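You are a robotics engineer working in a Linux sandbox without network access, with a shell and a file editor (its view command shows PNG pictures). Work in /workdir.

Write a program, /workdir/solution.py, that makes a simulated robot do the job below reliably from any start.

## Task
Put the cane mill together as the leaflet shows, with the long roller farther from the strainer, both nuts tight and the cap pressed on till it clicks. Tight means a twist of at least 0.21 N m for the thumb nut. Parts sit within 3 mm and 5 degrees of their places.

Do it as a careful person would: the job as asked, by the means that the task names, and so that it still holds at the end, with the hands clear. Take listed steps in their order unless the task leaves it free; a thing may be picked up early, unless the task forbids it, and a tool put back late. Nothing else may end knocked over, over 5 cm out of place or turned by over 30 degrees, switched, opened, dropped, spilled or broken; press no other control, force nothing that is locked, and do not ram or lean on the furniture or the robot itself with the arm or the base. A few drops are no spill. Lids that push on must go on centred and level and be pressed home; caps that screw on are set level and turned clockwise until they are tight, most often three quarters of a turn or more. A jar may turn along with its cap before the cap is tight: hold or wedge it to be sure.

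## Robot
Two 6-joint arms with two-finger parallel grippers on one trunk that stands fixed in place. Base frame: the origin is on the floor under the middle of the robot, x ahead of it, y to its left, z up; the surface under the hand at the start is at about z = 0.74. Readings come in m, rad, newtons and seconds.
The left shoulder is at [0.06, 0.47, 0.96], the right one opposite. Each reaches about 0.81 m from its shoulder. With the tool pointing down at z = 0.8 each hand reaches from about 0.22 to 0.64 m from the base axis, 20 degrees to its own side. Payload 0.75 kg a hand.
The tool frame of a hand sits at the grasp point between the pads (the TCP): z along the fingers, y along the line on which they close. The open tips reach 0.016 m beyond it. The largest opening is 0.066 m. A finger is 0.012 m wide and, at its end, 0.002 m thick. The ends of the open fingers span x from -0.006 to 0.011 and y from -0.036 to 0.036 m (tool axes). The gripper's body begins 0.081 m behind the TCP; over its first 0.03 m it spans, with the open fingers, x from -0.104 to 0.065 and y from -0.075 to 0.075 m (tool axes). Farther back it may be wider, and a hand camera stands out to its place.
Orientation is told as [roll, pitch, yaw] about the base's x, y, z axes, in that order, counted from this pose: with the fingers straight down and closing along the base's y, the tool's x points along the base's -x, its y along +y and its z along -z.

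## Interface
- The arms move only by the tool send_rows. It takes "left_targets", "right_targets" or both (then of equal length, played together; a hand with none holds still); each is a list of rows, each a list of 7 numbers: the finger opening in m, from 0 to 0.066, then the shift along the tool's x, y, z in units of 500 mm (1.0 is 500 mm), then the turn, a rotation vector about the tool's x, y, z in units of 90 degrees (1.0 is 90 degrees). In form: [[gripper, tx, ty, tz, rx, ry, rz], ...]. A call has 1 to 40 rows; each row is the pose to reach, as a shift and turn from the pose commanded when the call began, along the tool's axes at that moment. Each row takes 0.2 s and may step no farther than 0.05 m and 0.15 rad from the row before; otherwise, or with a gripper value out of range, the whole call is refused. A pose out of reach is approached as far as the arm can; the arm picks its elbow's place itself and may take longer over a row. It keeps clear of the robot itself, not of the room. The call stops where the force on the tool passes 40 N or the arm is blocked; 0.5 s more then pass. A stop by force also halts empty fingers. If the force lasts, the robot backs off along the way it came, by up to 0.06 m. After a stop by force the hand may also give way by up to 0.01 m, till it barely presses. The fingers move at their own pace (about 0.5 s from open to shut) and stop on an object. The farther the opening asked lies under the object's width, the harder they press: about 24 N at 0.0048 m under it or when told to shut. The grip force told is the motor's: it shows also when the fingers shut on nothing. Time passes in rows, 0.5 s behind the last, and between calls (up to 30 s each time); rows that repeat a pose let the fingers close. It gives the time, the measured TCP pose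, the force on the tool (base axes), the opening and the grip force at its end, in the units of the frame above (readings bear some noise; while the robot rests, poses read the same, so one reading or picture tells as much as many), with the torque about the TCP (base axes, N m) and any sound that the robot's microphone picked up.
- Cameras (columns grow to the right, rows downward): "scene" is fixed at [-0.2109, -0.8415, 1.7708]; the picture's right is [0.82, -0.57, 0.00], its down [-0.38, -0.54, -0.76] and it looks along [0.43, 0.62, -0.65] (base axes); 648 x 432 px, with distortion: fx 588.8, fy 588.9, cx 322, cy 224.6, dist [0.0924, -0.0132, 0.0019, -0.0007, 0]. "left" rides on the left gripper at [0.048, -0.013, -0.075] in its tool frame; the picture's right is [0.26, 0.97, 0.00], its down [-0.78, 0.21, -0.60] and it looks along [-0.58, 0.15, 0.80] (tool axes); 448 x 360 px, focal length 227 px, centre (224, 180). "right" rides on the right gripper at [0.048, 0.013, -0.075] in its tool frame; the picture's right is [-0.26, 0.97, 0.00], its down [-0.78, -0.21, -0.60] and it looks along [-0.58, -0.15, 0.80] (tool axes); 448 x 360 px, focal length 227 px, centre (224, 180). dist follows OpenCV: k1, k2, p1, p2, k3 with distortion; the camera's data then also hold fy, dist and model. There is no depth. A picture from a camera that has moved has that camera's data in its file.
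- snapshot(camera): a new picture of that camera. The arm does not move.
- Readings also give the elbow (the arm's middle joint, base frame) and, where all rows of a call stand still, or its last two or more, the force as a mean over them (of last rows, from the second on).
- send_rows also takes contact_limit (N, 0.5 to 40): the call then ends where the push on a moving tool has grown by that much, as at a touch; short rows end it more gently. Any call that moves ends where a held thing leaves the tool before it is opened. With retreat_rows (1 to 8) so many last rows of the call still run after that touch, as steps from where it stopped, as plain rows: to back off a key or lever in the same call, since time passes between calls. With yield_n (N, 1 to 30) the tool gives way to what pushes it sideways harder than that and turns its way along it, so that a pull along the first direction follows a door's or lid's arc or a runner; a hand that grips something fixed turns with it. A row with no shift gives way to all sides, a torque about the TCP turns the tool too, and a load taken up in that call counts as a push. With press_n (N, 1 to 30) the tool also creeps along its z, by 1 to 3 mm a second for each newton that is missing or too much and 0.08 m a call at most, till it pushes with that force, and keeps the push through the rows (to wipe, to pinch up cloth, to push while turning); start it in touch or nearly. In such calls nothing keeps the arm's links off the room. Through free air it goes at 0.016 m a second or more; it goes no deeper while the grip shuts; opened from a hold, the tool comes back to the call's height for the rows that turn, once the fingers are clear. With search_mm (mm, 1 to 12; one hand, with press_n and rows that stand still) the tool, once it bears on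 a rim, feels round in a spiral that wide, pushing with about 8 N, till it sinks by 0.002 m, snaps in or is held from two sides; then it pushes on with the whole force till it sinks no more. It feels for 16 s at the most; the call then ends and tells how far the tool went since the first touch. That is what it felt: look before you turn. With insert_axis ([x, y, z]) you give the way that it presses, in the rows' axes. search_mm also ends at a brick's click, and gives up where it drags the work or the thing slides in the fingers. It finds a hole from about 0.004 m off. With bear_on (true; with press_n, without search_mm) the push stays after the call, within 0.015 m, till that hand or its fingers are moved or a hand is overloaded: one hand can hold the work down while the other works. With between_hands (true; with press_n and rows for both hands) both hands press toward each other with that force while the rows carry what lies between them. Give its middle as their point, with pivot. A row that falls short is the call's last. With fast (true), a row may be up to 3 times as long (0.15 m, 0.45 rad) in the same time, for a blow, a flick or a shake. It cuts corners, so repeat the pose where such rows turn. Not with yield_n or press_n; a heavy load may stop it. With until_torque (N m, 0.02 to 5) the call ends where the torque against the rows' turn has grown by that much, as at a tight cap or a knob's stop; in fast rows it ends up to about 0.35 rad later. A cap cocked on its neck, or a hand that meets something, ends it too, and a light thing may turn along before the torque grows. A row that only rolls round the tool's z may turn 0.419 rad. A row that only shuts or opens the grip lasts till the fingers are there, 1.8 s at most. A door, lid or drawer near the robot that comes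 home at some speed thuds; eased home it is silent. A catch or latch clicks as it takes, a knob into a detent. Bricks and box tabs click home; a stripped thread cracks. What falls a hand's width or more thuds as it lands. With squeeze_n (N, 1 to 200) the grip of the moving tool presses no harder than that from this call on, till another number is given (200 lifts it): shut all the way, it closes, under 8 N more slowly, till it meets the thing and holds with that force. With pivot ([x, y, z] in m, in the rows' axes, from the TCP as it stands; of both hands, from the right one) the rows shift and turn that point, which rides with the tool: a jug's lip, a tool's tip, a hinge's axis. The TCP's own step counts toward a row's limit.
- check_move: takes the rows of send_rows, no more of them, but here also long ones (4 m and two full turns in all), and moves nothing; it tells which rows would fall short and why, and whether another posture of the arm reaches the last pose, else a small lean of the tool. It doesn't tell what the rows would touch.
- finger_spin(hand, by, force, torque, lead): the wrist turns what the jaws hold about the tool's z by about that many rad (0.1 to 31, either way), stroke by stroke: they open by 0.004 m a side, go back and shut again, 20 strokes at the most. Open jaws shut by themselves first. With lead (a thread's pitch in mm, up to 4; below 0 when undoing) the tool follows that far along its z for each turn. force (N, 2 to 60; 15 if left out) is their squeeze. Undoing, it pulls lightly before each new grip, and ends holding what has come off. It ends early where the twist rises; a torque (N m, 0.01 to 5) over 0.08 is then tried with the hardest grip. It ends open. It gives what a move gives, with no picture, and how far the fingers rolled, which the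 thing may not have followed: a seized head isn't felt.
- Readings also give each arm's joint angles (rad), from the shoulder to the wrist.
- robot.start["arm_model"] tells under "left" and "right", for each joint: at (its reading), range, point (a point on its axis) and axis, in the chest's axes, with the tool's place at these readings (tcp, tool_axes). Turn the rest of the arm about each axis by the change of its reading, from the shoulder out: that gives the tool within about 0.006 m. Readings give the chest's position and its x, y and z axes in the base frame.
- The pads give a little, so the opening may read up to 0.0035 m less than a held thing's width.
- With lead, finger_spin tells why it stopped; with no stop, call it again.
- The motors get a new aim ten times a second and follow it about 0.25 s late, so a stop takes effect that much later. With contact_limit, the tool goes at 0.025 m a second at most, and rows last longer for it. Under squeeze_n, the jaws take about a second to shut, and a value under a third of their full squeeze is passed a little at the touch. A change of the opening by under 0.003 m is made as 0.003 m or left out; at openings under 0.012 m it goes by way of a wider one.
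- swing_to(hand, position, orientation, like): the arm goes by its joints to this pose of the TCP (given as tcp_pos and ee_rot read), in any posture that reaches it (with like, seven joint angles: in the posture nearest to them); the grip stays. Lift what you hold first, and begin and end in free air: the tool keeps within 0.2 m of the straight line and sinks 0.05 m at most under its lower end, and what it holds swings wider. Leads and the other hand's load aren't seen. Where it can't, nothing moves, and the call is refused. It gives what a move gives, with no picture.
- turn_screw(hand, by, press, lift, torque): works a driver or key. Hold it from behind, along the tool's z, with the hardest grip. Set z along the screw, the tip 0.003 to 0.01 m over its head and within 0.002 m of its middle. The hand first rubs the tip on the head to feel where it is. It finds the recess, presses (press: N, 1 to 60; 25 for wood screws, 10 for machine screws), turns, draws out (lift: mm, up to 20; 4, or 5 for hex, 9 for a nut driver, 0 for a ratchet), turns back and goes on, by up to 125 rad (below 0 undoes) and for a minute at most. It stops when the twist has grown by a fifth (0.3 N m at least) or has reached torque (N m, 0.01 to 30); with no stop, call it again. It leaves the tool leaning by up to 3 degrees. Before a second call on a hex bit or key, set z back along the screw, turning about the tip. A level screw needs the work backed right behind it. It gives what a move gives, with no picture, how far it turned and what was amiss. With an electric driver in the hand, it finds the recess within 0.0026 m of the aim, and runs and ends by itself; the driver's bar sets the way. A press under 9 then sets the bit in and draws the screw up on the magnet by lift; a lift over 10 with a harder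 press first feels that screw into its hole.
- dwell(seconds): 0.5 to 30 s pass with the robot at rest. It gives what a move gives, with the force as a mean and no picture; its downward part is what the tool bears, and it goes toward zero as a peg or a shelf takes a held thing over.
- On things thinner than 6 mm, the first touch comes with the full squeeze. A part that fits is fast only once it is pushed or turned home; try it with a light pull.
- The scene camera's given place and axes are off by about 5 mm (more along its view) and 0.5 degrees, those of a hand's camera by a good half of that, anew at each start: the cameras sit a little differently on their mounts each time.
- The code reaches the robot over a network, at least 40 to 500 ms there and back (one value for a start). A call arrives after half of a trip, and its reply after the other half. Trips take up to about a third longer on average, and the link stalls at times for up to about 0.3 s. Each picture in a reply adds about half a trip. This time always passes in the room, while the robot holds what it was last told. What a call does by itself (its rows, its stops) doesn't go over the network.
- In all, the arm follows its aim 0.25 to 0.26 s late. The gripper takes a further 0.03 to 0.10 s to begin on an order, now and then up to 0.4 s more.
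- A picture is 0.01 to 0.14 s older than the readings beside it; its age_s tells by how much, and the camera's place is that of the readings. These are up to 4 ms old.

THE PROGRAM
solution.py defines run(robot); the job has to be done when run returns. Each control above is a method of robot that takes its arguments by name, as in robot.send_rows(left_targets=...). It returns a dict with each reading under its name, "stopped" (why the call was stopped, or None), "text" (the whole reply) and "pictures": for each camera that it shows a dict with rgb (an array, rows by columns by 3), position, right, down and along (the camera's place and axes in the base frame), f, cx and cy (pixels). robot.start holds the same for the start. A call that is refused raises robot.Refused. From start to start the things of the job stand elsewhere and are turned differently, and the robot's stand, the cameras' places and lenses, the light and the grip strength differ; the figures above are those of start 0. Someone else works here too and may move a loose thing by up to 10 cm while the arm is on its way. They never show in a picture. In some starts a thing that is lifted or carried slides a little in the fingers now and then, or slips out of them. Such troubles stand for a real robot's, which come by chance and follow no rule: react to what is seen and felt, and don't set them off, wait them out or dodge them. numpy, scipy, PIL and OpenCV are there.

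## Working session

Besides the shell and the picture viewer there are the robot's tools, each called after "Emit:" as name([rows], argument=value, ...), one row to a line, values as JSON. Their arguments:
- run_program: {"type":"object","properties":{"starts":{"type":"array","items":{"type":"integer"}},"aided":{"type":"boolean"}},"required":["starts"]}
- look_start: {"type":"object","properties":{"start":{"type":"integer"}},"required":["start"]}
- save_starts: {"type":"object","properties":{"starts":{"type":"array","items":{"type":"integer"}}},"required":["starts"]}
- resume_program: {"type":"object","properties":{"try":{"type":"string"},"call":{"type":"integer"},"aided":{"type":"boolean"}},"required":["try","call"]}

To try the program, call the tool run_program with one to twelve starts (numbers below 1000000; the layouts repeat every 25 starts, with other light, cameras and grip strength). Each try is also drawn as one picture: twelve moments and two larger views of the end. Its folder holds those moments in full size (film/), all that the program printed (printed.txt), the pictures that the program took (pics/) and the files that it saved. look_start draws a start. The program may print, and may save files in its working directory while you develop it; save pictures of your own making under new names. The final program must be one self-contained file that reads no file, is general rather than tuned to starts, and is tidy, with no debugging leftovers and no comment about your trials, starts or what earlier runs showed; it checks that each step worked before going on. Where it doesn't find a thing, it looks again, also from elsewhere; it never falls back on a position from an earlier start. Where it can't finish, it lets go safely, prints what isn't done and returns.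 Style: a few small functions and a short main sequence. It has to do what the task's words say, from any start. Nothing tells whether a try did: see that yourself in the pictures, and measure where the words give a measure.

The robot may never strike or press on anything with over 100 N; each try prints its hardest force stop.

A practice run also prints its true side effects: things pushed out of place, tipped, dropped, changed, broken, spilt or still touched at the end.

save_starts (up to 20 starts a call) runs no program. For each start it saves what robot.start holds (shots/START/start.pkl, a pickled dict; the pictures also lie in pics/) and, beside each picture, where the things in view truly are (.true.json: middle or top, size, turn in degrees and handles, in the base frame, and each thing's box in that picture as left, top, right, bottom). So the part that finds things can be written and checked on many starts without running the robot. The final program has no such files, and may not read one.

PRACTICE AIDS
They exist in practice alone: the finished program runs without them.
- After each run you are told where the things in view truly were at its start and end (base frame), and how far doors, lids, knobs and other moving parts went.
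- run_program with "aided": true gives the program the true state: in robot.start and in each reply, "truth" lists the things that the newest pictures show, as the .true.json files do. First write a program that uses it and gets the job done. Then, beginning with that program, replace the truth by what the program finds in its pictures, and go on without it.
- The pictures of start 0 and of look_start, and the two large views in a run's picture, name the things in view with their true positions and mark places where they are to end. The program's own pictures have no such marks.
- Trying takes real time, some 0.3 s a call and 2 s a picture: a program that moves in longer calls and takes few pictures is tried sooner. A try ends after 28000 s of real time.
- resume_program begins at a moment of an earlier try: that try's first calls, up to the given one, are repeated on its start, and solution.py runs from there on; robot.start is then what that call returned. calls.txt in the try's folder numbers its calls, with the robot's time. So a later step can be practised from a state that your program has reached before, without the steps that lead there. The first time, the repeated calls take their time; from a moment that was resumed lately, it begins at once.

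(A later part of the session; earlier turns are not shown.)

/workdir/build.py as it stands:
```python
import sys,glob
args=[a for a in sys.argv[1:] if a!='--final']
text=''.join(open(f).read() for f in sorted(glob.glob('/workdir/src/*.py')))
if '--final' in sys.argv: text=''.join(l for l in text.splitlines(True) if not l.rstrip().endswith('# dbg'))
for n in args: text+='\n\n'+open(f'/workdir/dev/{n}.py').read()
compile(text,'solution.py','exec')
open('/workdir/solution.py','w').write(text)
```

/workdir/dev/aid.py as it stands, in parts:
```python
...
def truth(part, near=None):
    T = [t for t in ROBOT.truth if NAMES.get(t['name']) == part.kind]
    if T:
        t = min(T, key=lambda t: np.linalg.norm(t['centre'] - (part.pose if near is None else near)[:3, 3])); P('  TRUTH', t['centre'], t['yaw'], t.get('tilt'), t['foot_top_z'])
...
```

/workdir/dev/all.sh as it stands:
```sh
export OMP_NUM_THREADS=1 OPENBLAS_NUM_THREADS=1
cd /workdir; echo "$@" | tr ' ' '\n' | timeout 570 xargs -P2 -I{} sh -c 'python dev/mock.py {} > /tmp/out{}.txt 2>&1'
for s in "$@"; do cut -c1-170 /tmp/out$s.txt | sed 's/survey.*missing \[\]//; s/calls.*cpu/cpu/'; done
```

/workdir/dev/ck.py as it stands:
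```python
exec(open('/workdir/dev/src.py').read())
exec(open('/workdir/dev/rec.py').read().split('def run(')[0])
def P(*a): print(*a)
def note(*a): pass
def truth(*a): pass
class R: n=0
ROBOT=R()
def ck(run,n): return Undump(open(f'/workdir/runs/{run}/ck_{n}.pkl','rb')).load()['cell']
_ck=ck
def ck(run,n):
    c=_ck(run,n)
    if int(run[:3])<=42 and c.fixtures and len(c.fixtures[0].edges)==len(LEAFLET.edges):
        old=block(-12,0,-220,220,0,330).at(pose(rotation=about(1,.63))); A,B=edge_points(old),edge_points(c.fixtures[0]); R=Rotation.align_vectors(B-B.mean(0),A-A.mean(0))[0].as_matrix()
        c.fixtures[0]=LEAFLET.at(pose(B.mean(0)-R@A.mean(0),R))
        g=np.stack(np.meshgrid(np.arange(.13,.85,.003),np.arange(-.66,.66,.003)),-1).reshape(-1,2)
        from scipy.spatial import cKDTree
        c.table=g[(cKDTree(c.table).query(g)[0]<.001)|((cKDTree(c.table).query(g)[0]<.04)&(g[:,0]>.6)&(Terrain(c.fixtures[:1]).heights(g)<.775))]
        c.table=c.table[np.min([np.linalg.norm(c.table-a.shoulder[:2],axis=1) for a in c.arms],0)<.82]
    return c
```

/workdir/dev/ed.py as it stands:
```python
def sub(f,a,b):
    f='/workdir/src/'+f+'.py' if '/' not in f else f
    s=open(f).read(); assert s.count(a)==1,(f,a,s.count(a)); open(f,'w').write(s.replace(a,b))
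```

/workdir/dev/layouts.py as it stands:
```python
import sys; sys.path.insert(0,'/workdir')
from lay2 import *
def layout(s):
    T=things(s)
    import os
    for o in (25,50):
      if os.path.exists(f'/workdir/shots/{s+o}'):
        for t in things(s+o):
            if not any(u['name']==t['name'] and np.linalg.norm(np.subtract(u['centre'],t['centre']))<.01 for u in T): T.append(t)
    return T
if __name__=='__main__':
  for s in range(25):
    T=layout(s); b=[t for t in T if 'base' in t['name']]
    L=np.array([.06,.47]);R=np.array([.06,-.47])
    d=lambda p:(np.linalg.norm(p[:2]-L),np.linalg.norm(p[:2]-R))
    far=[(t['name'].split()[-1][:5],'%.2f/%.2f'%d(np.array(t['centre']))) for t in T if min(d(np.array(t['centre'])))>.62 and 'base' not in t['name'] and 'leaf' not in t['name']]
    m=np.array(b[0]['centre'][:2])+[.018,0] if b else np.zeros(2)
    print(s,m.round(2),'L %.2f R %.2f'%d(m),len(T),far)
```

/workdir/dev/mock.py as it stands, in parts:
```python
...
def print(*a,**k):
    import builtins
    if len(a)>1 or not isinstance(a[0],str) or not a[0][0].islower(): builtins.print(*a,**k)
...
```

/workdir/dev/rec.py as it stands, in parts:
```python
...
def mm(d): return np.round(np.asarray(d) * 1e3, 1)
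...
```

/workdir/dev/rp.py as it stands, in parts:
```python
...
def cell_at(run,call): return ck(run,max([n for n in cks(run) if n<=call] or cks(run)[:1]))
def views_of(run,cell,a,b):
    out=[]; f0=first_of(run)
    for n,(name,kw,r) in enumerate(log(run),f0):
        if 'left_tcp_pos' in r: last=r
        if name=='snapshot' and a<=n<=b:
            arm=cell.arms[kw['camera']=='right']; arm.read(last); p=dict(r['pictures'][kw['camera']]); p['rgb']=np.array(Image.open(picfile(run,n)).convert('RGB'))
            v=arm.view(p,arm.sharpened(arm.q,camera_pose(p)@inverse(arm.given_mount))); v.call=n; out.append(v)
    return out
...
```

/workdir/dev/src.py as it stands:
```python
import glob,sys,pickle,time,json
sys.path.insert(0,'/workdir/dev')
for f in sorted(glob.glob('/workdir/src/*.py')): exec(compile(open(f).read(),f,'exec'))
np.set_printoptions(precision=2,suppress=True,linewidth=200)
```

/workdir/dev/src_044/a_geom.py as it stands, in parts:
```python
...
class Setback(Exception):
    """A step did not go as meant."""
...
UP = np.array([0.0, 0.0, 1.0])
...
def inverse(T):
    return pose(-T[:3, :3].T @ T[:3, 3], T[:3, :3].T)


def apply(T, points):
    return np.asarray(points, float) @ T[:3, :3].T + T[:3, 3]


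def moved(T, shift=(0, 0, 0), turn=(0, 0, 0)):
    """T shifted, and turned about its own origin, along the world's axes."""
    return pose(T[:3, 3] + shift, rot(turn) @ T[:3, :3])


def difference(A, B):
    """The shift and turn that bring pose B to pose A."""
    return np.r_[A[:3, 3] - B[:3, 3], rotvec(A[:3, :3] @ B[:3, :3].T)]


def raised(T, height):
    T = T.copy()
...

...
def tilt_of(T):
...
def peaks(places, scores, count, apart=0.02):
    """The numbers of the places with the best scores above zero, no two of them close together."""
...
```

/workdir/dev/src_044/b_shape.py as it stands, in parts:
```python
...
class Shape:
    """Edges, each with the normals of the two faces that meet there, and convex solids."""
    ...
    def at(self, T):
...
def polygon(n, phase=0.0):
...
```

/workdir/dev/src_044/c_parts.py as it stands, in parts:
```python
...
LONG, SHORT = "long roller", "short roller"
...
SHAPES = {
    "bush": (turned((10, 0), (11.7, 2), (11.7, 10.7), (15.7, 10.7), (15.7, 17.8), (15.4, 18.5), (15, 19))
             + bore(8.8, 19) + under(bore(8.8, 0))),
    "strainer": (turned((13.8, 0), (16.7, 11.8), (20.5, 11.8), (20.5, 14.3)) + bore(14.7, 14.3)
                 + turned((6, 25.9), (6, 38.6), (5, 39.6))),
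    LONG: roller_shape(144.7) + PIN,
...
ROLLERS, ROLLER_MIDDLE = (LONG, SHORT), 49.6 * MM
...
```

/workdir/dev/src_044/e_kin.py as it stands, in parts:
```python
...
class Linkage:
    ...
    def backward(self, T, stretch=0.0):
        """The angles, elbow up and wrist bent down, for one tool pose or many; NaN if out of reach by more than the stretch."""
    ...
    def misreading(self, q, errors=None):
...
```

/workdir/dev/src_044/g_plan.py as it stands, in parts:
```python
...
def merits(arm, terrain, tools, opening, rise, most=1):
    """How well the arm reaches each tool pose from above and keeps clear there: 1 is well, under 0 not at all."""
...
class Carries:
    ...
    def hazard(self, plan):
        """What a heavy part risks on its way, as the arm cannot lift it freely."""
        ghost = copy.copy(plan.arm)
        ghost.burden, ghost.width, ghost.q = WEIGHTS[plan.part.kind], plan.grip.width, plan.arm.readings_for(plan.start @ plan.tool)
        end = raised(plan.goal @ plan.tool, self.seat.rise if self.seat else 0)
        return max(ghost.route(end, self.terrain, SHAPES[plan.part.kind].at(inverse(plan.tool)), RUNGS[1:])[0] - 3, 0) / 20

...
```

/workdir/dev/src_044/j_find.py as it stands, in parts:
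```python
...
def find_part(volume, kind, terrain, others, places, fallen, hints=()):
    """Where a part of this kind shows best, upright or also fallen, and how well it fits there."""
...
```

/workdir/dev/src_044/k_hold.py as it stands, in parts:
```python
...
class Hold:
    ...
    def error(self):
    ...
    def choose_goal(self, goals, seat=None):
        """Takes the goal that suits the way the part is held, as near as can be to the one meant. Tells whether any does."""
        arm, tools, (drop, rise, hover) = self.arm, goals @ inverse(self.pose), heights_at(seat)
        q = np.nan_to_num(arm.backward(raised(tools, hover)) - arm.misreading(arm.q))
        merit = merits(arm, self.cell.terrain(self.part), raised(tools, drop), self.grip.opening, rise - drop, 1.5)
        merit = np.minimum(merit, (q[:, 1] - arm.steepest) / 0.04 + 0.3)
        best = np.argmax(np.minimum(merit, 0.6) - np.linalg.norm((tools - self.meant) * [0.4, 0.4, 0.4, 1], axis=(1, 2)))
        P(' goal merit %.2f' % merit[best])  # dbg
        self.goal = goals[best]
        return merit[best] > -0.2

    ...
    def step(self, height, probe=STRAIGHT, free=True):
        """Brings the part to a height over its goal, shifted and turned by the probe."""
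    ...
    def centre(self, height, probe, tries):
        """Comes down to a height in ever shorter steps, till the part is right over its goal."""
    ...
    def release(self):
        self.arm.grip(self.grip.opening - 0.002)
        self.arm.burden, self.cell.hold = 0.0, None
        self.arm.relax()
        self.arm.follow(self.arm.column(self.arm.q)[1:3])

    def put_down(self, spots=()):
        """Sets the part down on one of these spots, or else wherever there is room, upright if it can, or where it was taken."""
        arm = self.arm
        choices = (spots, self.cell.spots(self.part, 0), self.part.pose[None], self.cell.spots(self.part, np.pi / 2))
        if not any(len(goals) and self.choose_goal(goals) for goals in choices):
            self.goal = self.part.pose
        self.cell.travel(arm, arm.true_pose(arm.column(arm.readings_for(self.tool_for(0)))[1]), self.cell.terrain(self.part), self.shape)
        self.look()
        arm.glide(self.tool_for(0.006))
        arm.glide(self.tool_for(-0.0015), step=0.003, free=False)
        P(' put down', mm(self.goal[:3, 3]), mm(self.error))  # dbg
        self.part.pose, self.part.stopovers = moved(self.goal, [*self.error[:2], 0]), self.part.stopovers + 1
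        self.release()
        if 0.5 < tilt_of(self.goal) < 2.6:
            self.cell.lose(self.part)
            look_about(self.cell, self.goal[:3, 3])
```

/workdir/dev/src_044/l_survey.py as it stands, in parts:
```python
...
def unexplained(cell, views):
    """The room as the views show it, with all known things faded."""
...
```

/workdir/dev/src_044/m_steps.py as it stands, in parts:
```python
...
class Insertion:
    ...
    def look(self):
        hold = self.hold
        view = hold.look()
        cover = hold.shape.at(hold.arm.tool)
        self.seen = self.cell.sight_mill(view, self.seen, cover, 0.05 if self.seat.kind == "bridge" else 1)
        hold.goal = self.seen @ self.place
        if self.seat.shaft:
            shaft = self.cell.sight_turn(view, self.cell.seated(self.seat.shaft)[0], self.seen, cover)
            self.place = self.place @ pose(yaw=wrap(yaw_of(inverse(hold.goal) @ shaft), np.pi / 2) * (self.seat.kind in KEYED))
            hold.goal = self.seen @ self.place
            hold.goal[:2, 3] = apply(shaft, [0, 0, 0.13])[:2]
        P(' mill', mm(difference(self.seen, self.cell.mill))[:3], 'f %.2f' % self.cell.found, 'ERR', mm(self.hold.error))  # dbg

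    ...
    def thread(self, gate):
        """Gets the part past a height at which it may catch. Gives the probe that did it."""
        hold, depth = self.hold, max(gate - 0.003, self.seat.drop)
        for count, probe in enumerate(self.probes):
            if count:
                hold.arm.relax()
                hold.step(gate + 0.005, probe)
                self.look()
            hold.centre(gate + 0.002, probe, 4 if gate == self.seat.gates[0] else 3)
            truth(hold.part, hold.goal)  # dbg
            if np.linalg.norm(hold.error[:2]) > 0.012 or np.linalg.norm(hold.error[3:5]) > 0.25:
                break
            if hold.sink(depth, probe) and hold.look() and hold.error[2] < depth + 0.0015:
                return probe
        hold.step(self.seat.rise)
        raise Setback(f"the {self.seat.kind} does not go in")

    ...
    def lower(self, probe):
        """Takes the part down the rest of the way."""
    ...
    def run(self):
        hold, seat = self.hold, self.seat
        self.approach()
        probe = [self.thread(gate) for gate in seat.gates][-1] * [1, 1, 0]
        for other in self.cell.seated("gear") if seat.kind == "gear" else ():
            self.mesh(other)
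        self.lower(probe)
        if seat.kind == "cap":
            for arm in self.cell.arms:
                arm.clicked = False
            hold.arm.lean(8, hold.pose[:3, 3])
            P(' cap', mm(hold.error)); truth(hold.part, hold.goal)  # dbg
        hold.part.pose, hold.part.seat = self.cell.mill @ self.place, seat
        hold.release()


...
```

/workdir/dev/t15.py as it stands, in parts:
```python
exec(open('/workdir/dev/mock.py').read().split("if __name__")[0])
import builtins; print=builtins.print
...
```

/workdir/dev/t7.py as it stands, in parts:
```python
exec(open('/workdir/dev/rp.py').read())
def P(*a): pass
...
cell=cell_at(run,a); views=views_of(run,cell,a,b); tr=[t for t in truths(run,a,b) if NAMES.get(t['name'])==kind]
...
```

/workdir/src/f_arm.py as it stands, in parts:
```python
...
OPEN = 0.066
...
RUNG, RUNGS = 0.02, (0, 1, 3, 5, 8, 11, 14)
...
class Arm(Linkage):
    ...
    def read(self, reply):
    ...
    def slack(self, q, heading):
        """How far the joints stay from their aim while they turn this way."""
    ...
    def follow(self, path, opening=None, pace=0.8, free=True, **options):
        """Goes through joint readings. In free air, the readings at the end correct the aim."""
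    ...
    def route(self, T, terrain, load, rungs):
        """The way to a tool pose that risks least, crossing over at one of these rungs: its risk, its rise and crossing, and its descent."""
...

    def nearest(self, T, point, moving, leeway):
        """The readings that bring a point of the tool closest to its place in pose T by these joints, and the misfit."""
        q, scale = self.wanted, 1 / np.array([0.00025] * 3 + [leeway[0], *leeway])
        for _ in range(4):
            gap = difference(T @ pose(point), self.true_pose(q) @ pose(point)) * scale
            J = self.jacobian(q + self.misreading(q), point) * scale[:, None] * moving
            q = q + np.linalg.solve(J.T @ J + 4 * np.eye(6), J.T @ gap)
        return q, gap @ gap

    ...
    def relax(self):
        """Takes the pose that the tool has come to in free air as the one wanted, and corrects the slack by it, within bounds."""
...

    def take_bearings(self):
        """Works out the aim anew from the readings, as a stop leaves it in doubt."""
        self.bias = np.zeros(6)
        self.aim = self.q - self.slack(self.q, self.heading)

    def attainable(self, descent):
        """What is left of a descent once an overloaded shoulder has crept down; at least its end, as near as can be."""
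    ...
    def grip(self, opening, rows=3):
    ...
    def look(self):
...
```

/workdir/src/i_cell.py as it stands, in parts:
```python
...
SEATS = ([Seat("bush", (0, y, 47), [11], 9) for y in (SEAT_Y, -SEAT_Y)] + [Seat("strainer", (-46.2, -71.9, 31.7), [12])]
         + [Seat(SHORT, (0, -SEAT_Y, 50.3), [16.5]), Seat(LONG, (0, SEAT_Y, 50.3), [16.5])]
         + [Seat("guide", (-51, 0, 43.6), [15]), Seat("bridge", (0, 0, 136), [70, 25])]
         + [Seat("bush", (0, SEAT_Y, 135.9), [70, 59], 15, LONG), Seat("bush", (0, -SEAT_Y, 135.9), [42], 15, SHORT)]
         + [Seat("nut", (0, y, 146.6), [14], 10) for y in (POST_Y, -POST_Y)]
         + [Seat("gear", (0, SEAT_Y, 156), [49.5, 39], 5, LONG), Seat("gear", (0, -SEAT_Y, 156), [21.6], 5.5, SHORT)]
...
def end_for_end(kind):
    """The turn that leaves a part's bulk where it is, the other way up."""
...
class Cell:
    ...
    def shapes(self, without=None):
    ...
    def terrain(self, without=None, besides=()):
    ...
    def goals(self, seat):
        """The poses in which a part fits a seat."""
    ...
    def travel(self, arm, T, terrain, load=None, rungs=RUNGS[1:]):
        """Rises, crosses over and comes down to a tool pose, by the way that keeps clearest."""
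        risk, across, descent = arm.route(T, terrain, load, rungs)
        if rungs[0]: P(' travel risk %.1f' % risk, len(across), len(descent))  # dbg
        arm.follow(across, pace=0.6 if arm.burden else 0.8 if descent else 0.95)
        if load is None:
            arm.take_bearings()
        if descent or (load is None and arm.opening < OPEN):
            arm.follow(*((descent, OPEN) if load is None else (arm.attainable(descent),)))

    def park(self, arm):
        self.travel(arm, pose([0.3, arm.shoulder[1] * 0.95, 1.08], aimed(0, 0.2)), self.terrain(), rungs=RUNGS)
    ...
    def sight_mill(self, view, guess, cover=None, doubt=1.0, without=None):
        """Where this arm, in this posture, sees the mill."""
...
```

```bash
cd /workdir; cat > /tmp/e2.py <<'E'
import sys; sys.path.insert(0,'/workdir/dev')
from ed import sub
sub('f_arm','def take_bearings(self):','def reckon_aim(self):')
sub('i_cell','''        if load is None:
            arm.take_bearings()
        if descent or (load is None and arm.opening < OPEN):
            arm.follow(*((descent, OPEN) if load is None else (arm.attainable(descent),)))''','''        if load is None:
            arm.reckon_aim()
        else:
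            descent = arm.attainable(descent)
        if descent or (load is None and arm.opening < OPEN):
            arm.follow(descent, OPEN if load is None else None)''')
sub('f_arm','''    def nearest(self, T, point''','''    def hazard(self, T, terrain, load):
        """What a heavy load risks on its way to a tool pose, as the arm cannot lift it freely; 1 is too much."""
        return max(self.route(T, terrain, load, RUNGS[1:])[0] - 3, 0) / 20

    def nearest(self, T, point''')
sub('g_plan','''        """What a heavy part risks on its way, as the arm cannot lift it freely."""
''','')
sub('g_plan','''        return max(ghost.route(end, self.terrain, SHAPES[plan.part.kind].at(inverse(plan.tool)), RUNGS[1:])[0] - 3, 0) / 20''',
'''        return ghost.hazard(end, self.terrain, SHAPES[plan.part.kind].at(inverse(plan.tool)))''')
sub('k_hold','''        q = np.nan_to_num(arm.backward(raised(tools, hover)) - arm.misreading(arm.q))
        merit = merits(arm, self.cell.terrain(self.part), raised(tools, drop), self.grip.opening, rise - drop, 1.5)
        merit = np.minimum(merit, (q[:, 1] - arm.steepest) / 0.04 + 0.3)
        best = np.argmax(np.minimum(merit, 0.6) - np.linalg.norm((tools - self.meant) * [0.4, 0.4, 0.4, 1], axis=(1, 2)))
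''','''        q, terrain = np.nan_to_num(arm.backward(raised(tools, hover)) - arm.misreading(arm.q)), self.cell.terrain(self.part)
        merit = merits(arm, terrain, raised(tools, drop), self.grip.opening, rise - drop, 1.5)
        merit = np.minimum(merit, (q[:, 1] - arm.steepest) / 0.04 + 0.3)
        scores = np.minimum(merit, 0.6) - np.linalg.norm((tools - self.meant) * [0.4, 0.4, 0.4, 1], axis=(1, 2))
        best = scores.argmax()
        if arm.burden and not seat and merit.max() > 0:
            likely = peaks(goals[:, :3, 3], np.exp(scores) * (merit > 0), 8)
            best = max(likely, key=lambda k: scores[k] - arm.hazard(tools[k], terrain, self.shape))
''')
sub('k_hold','''        P(' put down', mm(self.goal[:3, 3]), mm(self.error))  # dbg
''','''        P(' put down', mm(self.goal[:3, 3]), mm(self.error))  # dbg
        if self.part.kind in ROLLERS and tilt_of(self.part.pose) > 1 and self.error[2] > 0.015:
            self.pose, self.part.pose = (T @ end_for_end(self.part.kind) for T in (self.pose, self.part.pose))
            raise Setback(f"the {self.part.kind} is held the wrong way up")
''')
sub('o_main','''        arm.relax()
        cell.hold.put_down()''','''        arm.wanted, cell.hold.meant = arm.q, arm.tool
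        cell.hold.put_down()''')
sub('m_steps','''        self.seen = self.cell.sight_mill(view, self.seen, cover, 0.05 if self.seat.kind == "bridge" else 1)
''','''        self.seen = self.cell.sight_mill(view, self.seen, cover, 0.05 if self.seat.kind == "bridge" else 1)
        if self.seat.kind in ROLLERS:  # it hides its own seat, so the picture is trusted only in part
            self.seen = moved(self.seen, *0.4 * difference(self.cell.mill, self.seen).reshape(2, 3))
''')
sub('m_steps','''        hold, depth = self.hold, max(gate - 0.003, self.seat.drop)
        for count, probe in enumerate(self.probes):
            if count:
                hold.arm.relax()
                hold.step(gate + 0.005, probe)
                self.look()
            hold.centre(gate + 0.002, probe, 4 if gate == self.seat.gates[0] else 3)
''','''        hold, depth, rim = self.hold, max(gate - 0.003, self.seat.drop), gate
        for count, probe in enumerate(self.probes):
            if count:
                hold.arm.wanted, rim = hold.arm.q, np.clip(hold.error[2], gate, gate + 0.006)
                hold.step(rim + 0.004, probe)
                self.look()
            hold.centre(rim + 0.002, probe, 4 if gate == self.seat.gates[0] else 3)
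''')
sub('m_steps','''        self.lower(probe)
''','''        self.lower(probe)
        if seat.kind in ROLLERS:
            hold.step(-0.004, hold.error * [1, 1, 0, 0, 0, 0], free=False)
            P(' settled', mm(hold.error)); truth(hold.part, hold.goal)  # dbg
''')
E
python /tmp/e2.py; grep -n "def peaks" -A12 src/*.py; grep -n "def moved" -A6 src/a_geom.py;  grep -n "def difference" -A5 src/a_geom.py; cat dev/t7.py
```

```text
src/a_geom.py:99:def peaks(places, scores, count, apart=0.02):
src/a_geom.py-100-    """The numbers of the places with the best scores above zero, no two of them close together."""
src/a_geom.py-101-    scores, best = scores.copy(), []
src/a_geom.py-102-    while len(best) < count and len(scores) and scores.max() > 0:
src/a_geom.py-103-        best.append(scores.argmax())
src/a_geom.py-104-        scores[np.linalg.norm(places - places[best[-1]], axis=1) < apart] = 0
src/a_geom.py-105-    return best
src/a_geom.py-106-
src/a_geom.py-107-
58:def moved(T, shift=(0, 0, 0), turn=(0, 0, 0)):
59-    """T shifted, and turned about its own origin, along the world's axes."""
60-    return pose(T[:3, 3] + shift, rot(turn) @ T[:3, :3])
61-
62-
63-def difference(A, B):
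64-    """The shift and turn that bring pose B to pose A."""
63:def difference(A, B):
64-    """The shift and turn that bring pose B to pose A."""
65-    return np.r_[A[:3, 3] - B[:3, 3], rotvec(A[:3, :3] @ B[:3, :3].T)]
66-
67-
68-def raised(T, height):
exec(open('/workdir/dev/rp.py').read())
def P(*a): pass
run,a,b,kind=sys.argv[1],int(sys.argv[2]),int(sys.argv[3]),sys.argv[4]
cell=cell_at(run,a); views=views_of(run,cell,a,b); tr=[t for t in truths(run,a,b) if NAMES.get(t['name'])==kind]
print(len(views),[(t['centre'],t['tilt'],t['yaw']) for t in tr]); print([(p.kind,mm(p.pose[:3,3]),bool(p.seat)) for p in cell.parts if p.kind==kind])
x,y=float(sys.argv[5]),float(sys.argv[6])
cell.parts=[p for p in cell.parts if not(p.kind==kind and np.linalg.norm(p.pose[:2,3]-[x,y])<.04)]
t0=time.time(); volume=unexplained(cell,views)
T,f=find_part(volume,kind,cell.terrain(),sum(cell.shapes(),Shape()),cell.table,True); print(time.time()-t0)
for s,T,f in sorted(find_part.matches,key=lambda m:-m[0])[:8]: print('%.2f f %.2f'%(s,f),mm(apply(T,np.array(MIDDLE[kind])*MM)),round(np.degrees(tilt_of(T))),round(np.degrees(np.arctan2(T[1,2],T[0,2]))))
T=max(find_part.matches,key=lambda m:m[0])[1]
if len(sys.argv)>7: T=pose([x,y,.755])
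vs=best_views(views,pose([x,y,.755]),5)
Image.fromarray(np.hstack([zoom(run,v.call,v,SHAPES[kind].at(T),30,5,.7) for v in vs])).save('/workdir/v/a.png')
```

```bash
cd /workdir; cat > /tmp/e3.py <<'E'
import sys; sys.path.insert(0,'/workdir/dev')
from ed import sub
sub('m_steps','hold.error * [1, 1, 0, 0, 0, 0]','hold.error[:3] * [1, 1, 0]')
sub('l_survey','''        hints = [raised(T, height) for height in (0, 0.008) for T in cell.goals(seat)[:1]] if seat and seat.kind == kind else []
''','''        hints = near_misses(kind, cell.goals(seat)[0]) if seat and seat.kind == kind else []
''')
sub('l_survey','''def identify(cell''','''def near_misses(kind, goal):
    """How a part may sit that was let go over its seat: in it, on it or, if it is a roller, cocked."""
    leans = [tilt * np.r_[side, 0] for tilt in (0.1, 0.2, 0.3) for side in polygon(12) if kind in ROLLERS]
    return [goal, raised(goal, 0.008)] + [moved(goal, 0.007 * UP, lean) for lean in leans]


def identify(cell''')
E
python /tmp/e3.py; python build.py rec world aid x23; cat > dev/t22.py <<'E'
exec(open('/workdir/dev/rp.py').read())
def P(*a): pass
run,a,b='044_start146',226,238
cell=cell_at(run,a); views=views_of(run,cell,a,b); cell.parts=[p for p in cell.parts if p.kind!=SHORT]
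volume=unexplained(cell,views); seat=SEATS[3]
for HINT_SWAY in (0.03,0.06):
  t0=time.time()
  T,f=find_part(volume,SHORT,cell.terrain(),sum(cell.shapes(),Shape()),cell.table[np.linalg.norm(cell.table-[.5,-.07],axis=1)<.22],False,near_misses(SHORT,cell.goals(seat)[0])); print(time.time()-t0,len(views))
  for s,T,f in sorted(find_part.matches,key=lambda m:-m[0])[:4]: print('%.2f f %.2f'%(s,f),mm(T[:3,3]),mm(apply(T,[0,0,.0637])),round(np.degrees(tilt_of(T))),round(np.degrees(np.arctan2(T[1,2],T[0,2]))))
E
python dev/t22.py
```

```text
3.521878480911255 5
0.45 f 0.62 [516.6 -77.7 797.8] [501.6 -72.4 859.5] 14 161
0.42 f 0.58 [516.5 -78.5 797.6] [501.7 -72.4 859.3] 14 158
0.28 f 0.39 [516.4 -76.4 797.7] [502.  -73.1 859.6] 13 167
0.17 f 0.23 [515.3 -73.9 796. ] [505.1 -82.3 858.3] 12 -140
3.479976177215576 5
0.43 f 0.61 [516.6 -77.7 797.9] [501.6 -72.4 859.6] 14 161
0.40 f 0.57 [516.3 -78.3 797.6] [501.6 -72.4 859.3] 14 158
0.28 f 0.41 [516.3 -76.6 798.1] [501.9 -73.1 860. ] 13 166
0.16 f 0.23 [517.8 -75.4 798.1] [499.7 -75.6 859.2] 17 -179
```

```bash
cd /workdir; for d in runs/044_start*; do tail -1 $d/printed.txt | cut -c1-100; grep -h "^calls" $d/printed.txt; done | paste - - | cut -c1-160; ls runs/044_start127; nproc; (sh dev/all.sh 3 0 18 21 24 19)
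```

```text
calls 356 real s 1492 cpu 97	calls 356 real s 1492 cpu 97
calls 820 real s 3303 cpu 102	calls 820 real s 3303 cpu 102
calls 419 real s 1182 cpu 126	calls 419 real s 1182 cpu 126
calls 874 real s 3005 cpu 98	calls 874 real s 3005 cpu 98
calls 852 real s 3340 cpu 88	calls 852 real s 3340 cpu 88
calls 997 real s 3638 cpu 179	calls 997 real s 3638 cpu 179
calls 915 real s 3418 cpu 151	calls 915 real s 3418 cpu 151
calls 842 real s 2876 cpu 130	calls 842 real s 2876 cpu 130
calls 275 real s 1542 cpu 573	calls 275 real s 1542 cpu 573
calls 1029 real s 4370 cpu 139	calls 1029 real s 4370 cpu 139
calls 569 real s 1578 cpu 178	calls 569 real s 1578 cpu 178
calls 987 real s 3899 cpu 214	calls 987 real s 3899 cpu 214
calls.txt
ck_113.pkl
ck_125.pkl
ck_148.pkl
ck_160.pkl
ck_186.pkl
ck_187.pkl
ck_204.pkl
ck_229.pkl
ck_230.pkl
ck_259.pkl
ck_260.pkl
ck_287.pkl
ck_288.pkl
ck_324.pkl
ck_325.pkl
ck_359.pkl
ck_371.pkl
ck_401.pkl
ck_413.pkl
ck_438.pkl
ck_562.pkl
ck_585.pkl
ck_671.pkl
ck_703.pkl
ck_704.pkl
ck_731.pkl
ck_732.pkl
ck_771.pkl
ck_78.pkl
ck_783.pkl
ck_816.pkl
dbg.txt
film
film.png
first.txt
log.pkl
pics
printed.txt
solution.py
views.pkl
2
## 3  FAILED strainer FAILED long roller FAILED guide FAILED bridge FAILED bush FAILED nut FAILED gear FAILED gear FAILED crank FAILED 
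   !! limit [ 0.6  1.2  0.6  0.6  0.7 -0.9] @strainer right seat 
   SETBACK the strainer cannot be set in as it is held @strainer right seat 
   !! close -9.1 3 10 @strainer right seat 
   !! overloaded 11.4 by 0.04 @strainer right seat 
   !! unreachable row @strainer right seat 
   !! unreachable row @short roller left se
   SETBACK the long roller does not go in @long roller left sea
   !! close 3.7 9 19 @long roller left sea
   !! unreachable row @long roller left sea
   SETBACK the long roller does not go in @long roller left sea
   !! unreachable row @guide left seat scor
   SETBACK the guide cannot be set in as it is held @guide left seat scor
   !! unreachable row @guide right seat sco
   SETBACK the guide cannot be set in as it is held @guide right seat sco
   ===== bridge left RELAY score 0.82 w 48.0 from [385.7 197.2 740.7] tilts [1, 0] t 1261
   !! unreachable row @bridge left RELAY sc
   !! unreachable row @bridge right seat sc
   SETBACK the bridge cannot be set in as it is held @bridge right seat sc
   !! unreachable row @bush left seat score
   !! unreachable row @bush right seat scor
   SETBACK the bush cannot be set in as it is held @bush right seat scor
   !! unreachable row @bush right seat scor
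   SETBACK the bush cannot be set in as it is held @bush right seat scor
   !! unreachable row @nut left seat score 
   !! unreachable row @nut right seat score
   SETBACK the nut cannot be set in as it is held @nut right seat score
   !! unreachable row @nut right seat score
   SETBACK the nut cannot be set in as it is held @nut right seat score
   !! unreachable row @gear right seat scor
   SETBACK the gear cannot be set in as it is held @gear right seat scor
   !! unreachable row @gear right seat scor
   SETBACK the gear cannot be set in as it is held @gear right seat scor
   !! unreachable row @gear right seat scor
   SETBACK the gear cannot be set in as it is held @gear right seat scor
   !! unreachable row @gear right seat scor
   SETBACK the gear cannot be set in as it is held @gear right seat scor
   !! unreachable row @crank right seat sco
   SETBACK the crank cannot be set in as it is held @crank right seat sco
   !! unreachable row @crank right seat sco
   SETBACK the crank cannot be set in as it is held @crank right seat sco
   !! unreachable row @cap right seat score
   SETBACK the cap cannot be set in as it is held @cap right seat score
   !! unreachable row @cap right seat score
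   SETBACK the cap cannot be set in as it is held @cap right seat score
## 0  FAILED bush FAILED nut FAILED gear FAILED cap sim 3387 cpu 97 MB 263
   ===== nut right RELAY score 0.18 w 30.0 from [600.9  -9.4 738.1] tilts [44, 44] t 184
   !! unreachable row @long roller left sea
   SETBACK the long roller does not go in @long roller left sea
   !! jump [ 0.1  0.   0.1  0.1 -0.3 -0.5] @long roller left sea
   !! limit [-0.6  1.2  0.2 -0.2  1.3  0.6] @long roller left sea
   !! overloaded 13.5 by 0.03 @long roller left sea
   !! close 1.8 16 21 @long roller left sea
   SETBACK the bush cannot be set in as it is held @bush left seat score
   !! close -0.4 7 11 @bush left seat score
   SETBACK the bush does not go in @bush left seat score
   !! close -1.1 12 16 @bush left seat score
   SETBACK the nut does not go in @nut left seat score 
   SETBACK the nut does not go in @nut left seat score 
   !! close -40.9 29 33 @nut right seat score
   !! unreachable row @gear right seat scor
   !! jump [ 0.1  0.  -0.  -0.1 -0.2  0.5] @gear right seat scor
   !! close 2.3 3 6 @gear right seat scor
   SETBACK the gear does not go in @gear right seat scor
   !! limit [ 1.1  1.3  0.3  0.   1.1 -0. ] @gear right seat scor
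   !! unreachable row @gear left seat score
   SETBACK the gear does not go in @gear left seat score
   !! unreachable row @gear right seat scor
   !! unreachable row @cap right seat score
   SETBACK the cap does not go in @cap right seat score
   !! close 3.5 8 11 @cap left seat score 
   SETBACK the cap does not go in @cap left seat score 
## 18  FAILED bridge FAILED bush FAILED bush FAILED crank FAILED cap sim 3476 cpu 172 MB 263
   !! limit [ 0.9  0.7  0.7 -0.5  2.2  2.2] @strainer right seat 
   SETBACK the strainer does not go in @strainer right seat 
   ===== short roller left RELAY score 0.54 w 47.5 from [583.7 100.8 762.4] tilts [32, 30] t 242
   !! unreachable row @long roller left sea
   !! jump [-0.2  0.3 -0.1 -0.4 -0.2  0.5] @long roller left sea
   SETBACK the long roller does not go in @long roller left sea
   !! overloaded 13.8 by 0.36 @long roller left sea
   !! close -21.5 13 16 @long roller left sea
   ===== guide right RELAY score 0.61 w 20.1 from [ 587.  -178.8  741. ] tilts [10, 10] t 1040
   ===== bridge left RELAY score 0.00 w 48.0 from [397.  279.3 742.1] tilts [0, 0] t 1118
   ===== bridge right RELAY score 0.68 w 33.0 from [351.4  88.2 740. ] tilts [28, 28] t 1219
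   !! close -14.6 4 8 @bridge right seat sc
   !! unreachable row @bridge right seat sc
   SETBACK the bridge does not go in @bridge right seat sc
   SETBACK the bridge does not go in @bridge right seat sc
   SETBACK the bush cannot be set in as it is held @bush right seat scor
   SETBACK the bush does not go in @bush right seat scor
   SETBACK the bush cannot be set in as it is held @bush right seat scor
   !! close -5.3 7 11 @bush right seat scor
   SETBACK the bush cannot be set in as it is held @bush right seat scor
   SETBACK the nut does not go in @nut right seat score
   !! close -26.0 1 40 @nut right seat score
   !! unreachable row @crank right seat sco
   SETBACK the crank does not go in @crank right seat sco
   !! close -1.9 15 19 @crank right seat sco
   SETBACK the crank does not go in @crank right seat sco
   !! unreachable row @cap right seat score
   SETBACK the cap does not go in @cap right seat score
   !! close 2.7 8 12 @cap right seat score
   !! unreachable row @cap right seat score
   SETBACK the cap cannot be set in as it is held @cap right seat score
## 24  FAILED strainer FAILED long roller FAILED guide FAILED bridge FAILED bush sim 3393 cpu 211 MB 262
   !! unreachable row @strainer right seat 
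   !! jump [ 0.3  0.2  0.  -0.4  0.7  1.8] @strainer right seat 
   !! limit [ 0.9  1.3  0.2 -0.5  2.   2.2] @strainer right seat 
   SETBACK the strainer does not go in @strainer right seat 
   !! close -4.0 3 6 @strainer right seat 
   SETBACK the strainer does not go in @strainer right seat 
   ===== long roller left RELAY score 0.23 w 47.5 from [540.8 178.1 755.8] tilts [11, 80] t 678
   !! unreachable row @long roller left REL
   !! jump [ 0.6  0.  -0.1 -1.1 -0.1  0.6] @long roller left REL
   !! limit [ 0.1  1.2  0.2 -1.5  1.5  1.6] @long roller left REL
   !! overloaded 12.4 by 0.05 @long roller left REL
   !! overloaded 11.6 by 0.03 @long roller left sea
   SETBACK the long roller does not go in @long roller left sea
   !! close -152.1 1 30 @long roller left sea
   !! unreachable row @long roller left sea
   SETBACK the long roller does not go in @long roller left sea
   SETBACK the guide cannot be set in as it is held @guide left seat scor
   ===== guide left RELAY score 0.54 w 52.0 from [420.7 262.2 740. ] tilts [10, 10] t 1053
   SETBACK the guide cannot be set in as it is held @guide left seat scor
   ===== bridge left RELAY score 0.17 w 33.0 from [680.3 122.8 740.6] tilts [47, 47] t 1134
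   !! unreachable row @bridge left RELAY sc
   !! overloaded 11.9 by 0.03 @bridge left RELAY sc
   !! close -153.3 20 39 @bridge left RELAY sc
   SETBACK no bridge is within reach @bridge left RELAY sc
   SETBACK the bush cannot be set in as it is held @bush left seat score
   SETBACK the bush does not go in @bush left seat score
   !! close -1.6 7 11 @bush left seat score
   SETBACK the bush does not go in @bush left seat score
   SETBACK the nut does not go in @nut left seat score 
   SETBACK the gear does not go in @gear right seat scor
   !! unreachable row @cap right seat score
   SETBACK the cap does not go in @cap right seat score
   !! close 3.3 9 13 @cap right seat score
```

```bash
cd /workdir; cat dev/mock.py
```

```text
exec(open('/workdir/dev/src.py').read()); exec(open('/workdir/dev/world.py').read())
import os, traceback, resource
from layouts import layout
np.set_printoptions(precision=1,suppress=True,linewidth=200)
LOG=[]
def P(*a): LOG.append(' '.join(map(str,a)))
def mm(d): return np.round(np.asarray(d) * 1e3, 1)
def note(*a): pass
def truth(*a): pass
def extra(r): return ''
class Mock:
    class Refused(Exception): pass
    def __init__(s,start):
        s.start=start; s.state={k:v for k,v in start.items() if k not in('pictures','arm_model')}; s.cmd={}; s.q={}; s.t=0; s.calls=0; s.pics=0; s.width=.03; s.low=(1,'')
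    def bind(s,cell):
        s.cell=cell; s.arms={a.side:a for a in cell.arms}
        for a in cell.arms: s.q[a.side]=a.q.copy(); s.cmd[a.side]=a.forward(a.q)
    def send_rows(s,**k):
        side='left' if 'left_targets' in k else 'right'; rows=np.array(k[side+'_targets']); a=s.arms[side]; assert 1<=len(rows)<=40,len(rows); assert np.isfinite(rows).all()
        prev=np.eye(4); q=s.q[side]; s.calls+=1; qs=[]
        for r in rows:
            D=pose(r[1:4]*.5,rot(r[4:]*np.pi/2)); g=difference(D,prev); prev=D
            if np.linalg.norm(g[:3])>.05 or np.linalg.norm(g[3:])>.15 or not 0<=r[0]<=.066: raise s.Refused('row %s'%g)
            c=a.backward(s.cmd[side]@D)
            if np.isnan(c).any(): P('!! unreachable row'); continue
            c=q+wrap(c-q)
            if np.any(c<a.limits[:,0]) or np.any(c>a.limits[:,1]): P('!! limit',c.round(2))
            if np.abs(c-q).max()>.35: P('!! jump',(c-q).round(2))
            new=np.clip(q,c+a.slack(q,np.ones(6)),c+a.slack(q,-np.ones(6)))
            if new[1]<q[1] and a.moment(q,a.burden)>10.5:
                if q[1]-new[1]>.03: P('!! overloaded %.1f by %.2f'%(a.moment(q,a.burden),q[1]-new[1]))
                new[1]=q[1]
            q=new; qs.append(q)
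        if s.terrain is not None and qs:
            balls=gripper_balls(a.width) if s.load is None else np.r_[gripper_balls(a.width),load_balls(s.load)]
            gap=a.clearance(s.terrain,np.array([a.true_pose(x) for x in qs]),balls); 
            if gap[2:].min(initial=1)<min(.004,gap[0]-.001): P('!! close',mm(gap.min()),gap.argmin(),len(gap))
        s.cmd[side]=s.cmd[side]@prev; s.q[side]=q; T=a.forward(q); s.t+=.2*len(rows)+.8
        j=np.zeros(7); j[JOINTS]=q*a.signs
        nut=[p for p in s.cell.parts if p.kind=='nut' and p.seat and p.height<.0003 and np.linalg.norm(p.pose[:3,3]-T[:3,3])<.04]
        s.state.update({side+'_tcp_pos':T[:3,3],side+'_ee_rot':Rotation.from_matrix(T[:3,:3]@FINGERS_DOWN).as_euler('xyz'),side+'_joint angles':j,
            side+'_gripper_width':rows[-1,0] if rows[-1,0]>0 else s.width,side+'_wrist_torque':[0,0,.5 if nut else .1],'stopped':None,'text':'','heard':'snap' if s.pressing else None,'time_s':round(s.t)})
        return dict(s.state)
    def snapshot(s,camera):
        a=s.arms[camera]; C=a.forward(s.q[camera])@a.given_mount; s.t+=1; s.pics+=1
        return {'pictures':{camera:{**s.start['pictures'][camera],'position':C[:3,3],'right':C[:3,0],'down':C[:3,1],'along':C[:3,2]}}}
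    terrain=None; pressing=False
def fit(shape,guess,views,doubt,*a,**k): return guess,.8,300
def lookalikes(kind,T,tumbled=False): return [T]
def find_mount(arm,p): arm.mount=arm.given_mount.copy()
_carry,_travel,_inspect,_press,_secure=carry,Cell.travel,inspect,press,secure
def carry(cell,plan): R.width=plan.grip.width; _carry(cell,plan)
_draw=draw_nearer
def draw_nearer(cell): R.width=.017; _draw(cell)
def secure(cell,part): R.width=.03; _secure(cell,part)
def travel(self,arm,T,terrain,load=None,**k):
    R.terrain,R.load=terrain,load
    try: _travel(self,arm,T,terrain,load,**k)
    finally: R.terrain=None
Cell.travel=travel
Cell.sight_turn=lambda self,view,part,seen,cover=None: seen@inverse(self.mill)@part.pose
def inspect(cell,arm,part):
    place,T=_inspect(cell,arm,part)
    if part.kind=='bush' and not hasattr(part,'seen'): part.seen=1; T=raised(T,.003)
    return place,raised(T,part.height) if part.kind=='nut' else T
def press(*a): R.pressing=True; _press(*a); R.pressing=False
def identify(cell,views,seat=None,around=None):
    cell.parts+=[p for p in ALL if p not in cell.parts]
def world(cell,s):
    if os.path.exists(f'/workdir/dev/worlds/world{s}.pkl'):
        cell.mill,parts,fx,cell.table,errs=pickle.load(open(f'/workdir/dev/worlds/world{s}.pkl','rb')); cell.fixtures=[Shape(*f) for f in fx]; cell.parts=[Part(*p[:2]) for p in parts]
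    else:
        T=layout(s)+([dict(name='cane mill base',centre=[.502,.05,.8],yaw=0)] if not any('base' in t['name'] for t in layout(s)) else []); cell.mill,parts,others=from_truth([t for t in T if t['name']!='leaflet']); cell.parts=[Part(k,T) for k,T,_ in parts]; cell.fixtures=others+[LEAFLET.at(pose([*(np.array(t['centre'][:2])-[.096,0]),TABLE_Z])) for t in T if t['name']=='leaflet']
    cell.first_place=cell.mill[:3,3].copy()
    places = np.array([part.pose[:2, 3] for part in cell.parts] + [cell.mill[:2, 3]])
    cell.area = np.maximum(places.min(0), [0.25, -0.5]), np.minimum(places.max(0), [0.67, 0.5])
MOST_SETBACKS=1
def print(*a,**k):
    import builtins
    if len(a)>1 or not isinstance(a[0],str) or not a[0][0].islower(): builtins.print(*a,**k)
def start(s):
    global R,ALL
    R=Mock(pickle.load(open(f'/workdir/shots/{s}/start.pkl','rb'))); cell=Cell(R); R.bind(cell); LOG.clear()
    return cell
if __name__=='__main__':
  for s in map(int,[a for a in sys.argv[1:] if a[0]!='-']):
    cell=start(s); t0=time.process_time(); out=[]
    try:
        for arm in cell.arms: look_round(cell,arm)
        world(cell,s); ALL=list(cell.parts); m=cell.mill; cell.mill=None
        n=[len(look_closely(cell,arm,apply(m,.05*UP),MILL_VIEWS)) for arm in cell.arms[::-1]]; cell.mill=m
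        out.append(f'survey {R.t:.0f}s views {n} missing {cell.missing()}')
        for seat in SEATS:
            if not cell.loose(seat.kind): P('none'); continue
            if not fill(cell,seat):
                out.append('FAILED '+seat.kind); p=cell.loose(seat.kind)[0]; p.pose,p.seat=cell.goals(seat)[0],seat; cell.hold=None
                for a in cell.arms: a.burden=0
        withdraw(cell)
    except Exception: out.append(traceback.format_exc()[-900:])
    open(f'/tmp/mock{s}.txt','w').write('\n'.join(LOG))
    print('##',s,*out,'sim %.0f calls %d pics %d cpu %.0f MB %d'%(R.t,R.calls,R.pics,time.process_time()-t0,resource.getrusage(0).ru_maxrss//1024))
    last=''; told=set()
    for l in LOG:
        if l.startswith('====='): last=l[6:]; told=set()
        if l[:8] in told: continue
        told.add(l[:8])
        if l.startswith(('!!','SETBACK')) or (l.startswith('=====') and ('RELAY' in l or 'DRAG' in l or float(l.split('score ')[1][:4])<.4 or '-v' in sys.argv)): print('  ',l[:150] if l[0]=='=' else l[:60]+' @'+last[:20])
    sys.stdout.flush()
```

```bash
cd /workdir; python - <<'E'
import sys; sys.path.insert(0,'/workdir/dev')
from ed import sub
sub('/workdir/dev/mock.py','c+a.slack(q,np.ones(6)),c+a.slack(q,-np.ones(6))','c-a.bias+a.slack(q,np.ones(6)),c-a.bias+a.slack(q,-np.ones(6))')
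E
echo "Arm.bias=np.zeros(6)" >> dev/rec.py; sh dev/all.sh 3 0 18 21 24 19 1 2 4 5 6 7 8
```

```text
## 3  sim 1861 cpu 55 MB 259
   ===== bridge left RELAY score 0.82 w 48.0 from [385.7 197.2 740.7] tilts [1, 0] t 634
## 0  sim 1751 cpu 50 MB 259
   ===== nut right RELAY score 0.18 w 30.0 from [600.9  -9.4 738.1] tilts [44, 44] t 184
## 18  sim 2096 cpu 108 MB 262
   ===== short roller left RELAY score 0.54 w 47.5 from [583.7 100.8 762.4] tilts [32, 30] t 242
   ===== guide right RELAY score 0.61 w 20.1 from [ 587.  -178.8  741. ] tilts [10, 10] t 456
   ===== bridge left RELAY score 0.00 w 48.0 from [397.  279.3 742.1] tilts [0, 0] t 692
   ===== bridge right RELAY score 0.68 w 33.0 from [356.3  85.  740. ] tilts [28, 28] t 794
## 21  sim 2014 cpu 81 MB 260
   ===== guide left RELAY score 0.57 w 52.0 from [366.2 143.5 738. ] tilts [10, 10] t 577
   ===== bridge left RELAY score 0.67 w 48.0 from [567.7 404.5 736.5] tilts [0, 0] t 689
   ===== nut left RELAY score 0.90 w 30.0 from [388.8 352.5 736. ] tilts [10, 10] t 1424
## 24  sim 1926 cpu 97 MB 260
   ===== long roller left RELAY score 0.23 w 47.5 from [540.8 178.1 755.8] tilts [11, 80] t 513
   ===== bridge left RELAY score 0.17 w 33.0 from [680.3 122.8 740.6] tilts [47, 47] t 665
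## 19  sim 2111 cpu 106 MB 319
   ===== DRAG right [-806.2 -591.6    0. ] score 1.87 53
   ===== short roller left RELAY score 0.62 w 15.6 from [680.9  85.5 739.6] tilts [53, 53] t 245
   ===== bridge left RELAY score 0.68 w 48.0 from [528.9 245.2 740.8] tilts [0, 0] t 777
## 1  sim 1840 cpu 48 MB 260
## 2  sim 1849 cpu 106 MB 260
   ===== short roller right RELAY score 0.68 w 15.6 from [640.1 -35.8 741. ] tilts [47, 47] t 457
## 4  sim 1746 cpu 48 MB 260
   ===== gear right RELAY score 0.37 w 26.0 from [629.9  -8.7 739.9] tilts [52, 52] t 183
   !! close 3.7 4 8 @gear right seat scor
## 5  sim 1751 cpu 47 MB 260
## 6  sim 1703 cpu 42 MB 259
## 7  sim 1749 cpu 44 MB 259
## 8  sim 1791 cpu 44 MB 259
```

```bash
cd /workdir; sh dev/all.sh 9 10 11 12 13 14 15 16 17 20 22 23
```

```text
## 9  sim 1806 cpu 49 MB 259
   ===== bridge left RELAY score 0.75 w 33.0 from [453. 323. 740.] tilts [0, 0] t 621
## 10  sim 1762 cpu 42 MB 259
## 11  sim 2164 cpu 136 MB 263
   ===== short roller right RELAY score 0.73 w 15.6 from [657.7 -39.3 739.8] tilts [53, 53] t 440
   ===== long roller left RELAY score 0.59 w 47.5 from [554.9 110.5 752.6] tilts [46, 15] t 240
   ===== bridge left RELAY score 0.79 w 48.0 from [486.3 312.6 740.2] tilts [0, 0] t 706
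   ===== bush left RELAY score 0.92 w 31.5 from [382.  195.6 737.4] tilts [10, 10] t 1001
   ===== nut left RELAY score 0.91 w 30.0 from [409.9 310.3 738.7] tilts [10, 10] t 1587
## 12  sim 1832 cpu 89 MB 260
   ===== long roller left RELAY score 0.73 w 47.5 from [676.5 146.5 739.2] tilts [35, 35] t 540
   ===== guide left RELAY score 0.62 w 20.1 from [639.1  53.  741.1] tilts [48, 48] t 639
## 13  sim 1797 cpu 85 MB 258
   ===== guide left RELAY score 0.49 w 40.4 from [610.   -4.3 740. ] tilts [54, 54] t 588
## 14  sim 1903 cpu 44 MB 259
## 15  sim 1786 cpu 42 MB 259
## 16  sim 1699 cpu 62 MB 259
   ===== long roller left RELAY score 0.74 w 47.5 from [654. 345. 740.] tilts [28, 28] t 491
## 17  sim 1720 cpu 50 MB 259
## 20  sim 1919 cpu 53 MB 259
   ===== guide left RELAY score 0.00 w 40.4 from [664.  76. 740.] tilts [54, 54] t 235
   ===== guide left RELAY score 0.71 w 52.0 from [631.8 451.2 740. ] tilts [0, 0] t 616
## 22  sim 1861 cpu 38 MB 259
## 23  sim 1816 cpu 54 MB 259
   ===== long roller left RELAY score 0.76 w 15.6 from [621.  45. 740.] tilts [48, 48] t 510
```

```bash
cd /workdir; python build.py rec world aid x23; rm -rf dev/src_045; cp -r src dev/src_045
```

```text
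(no output)
```

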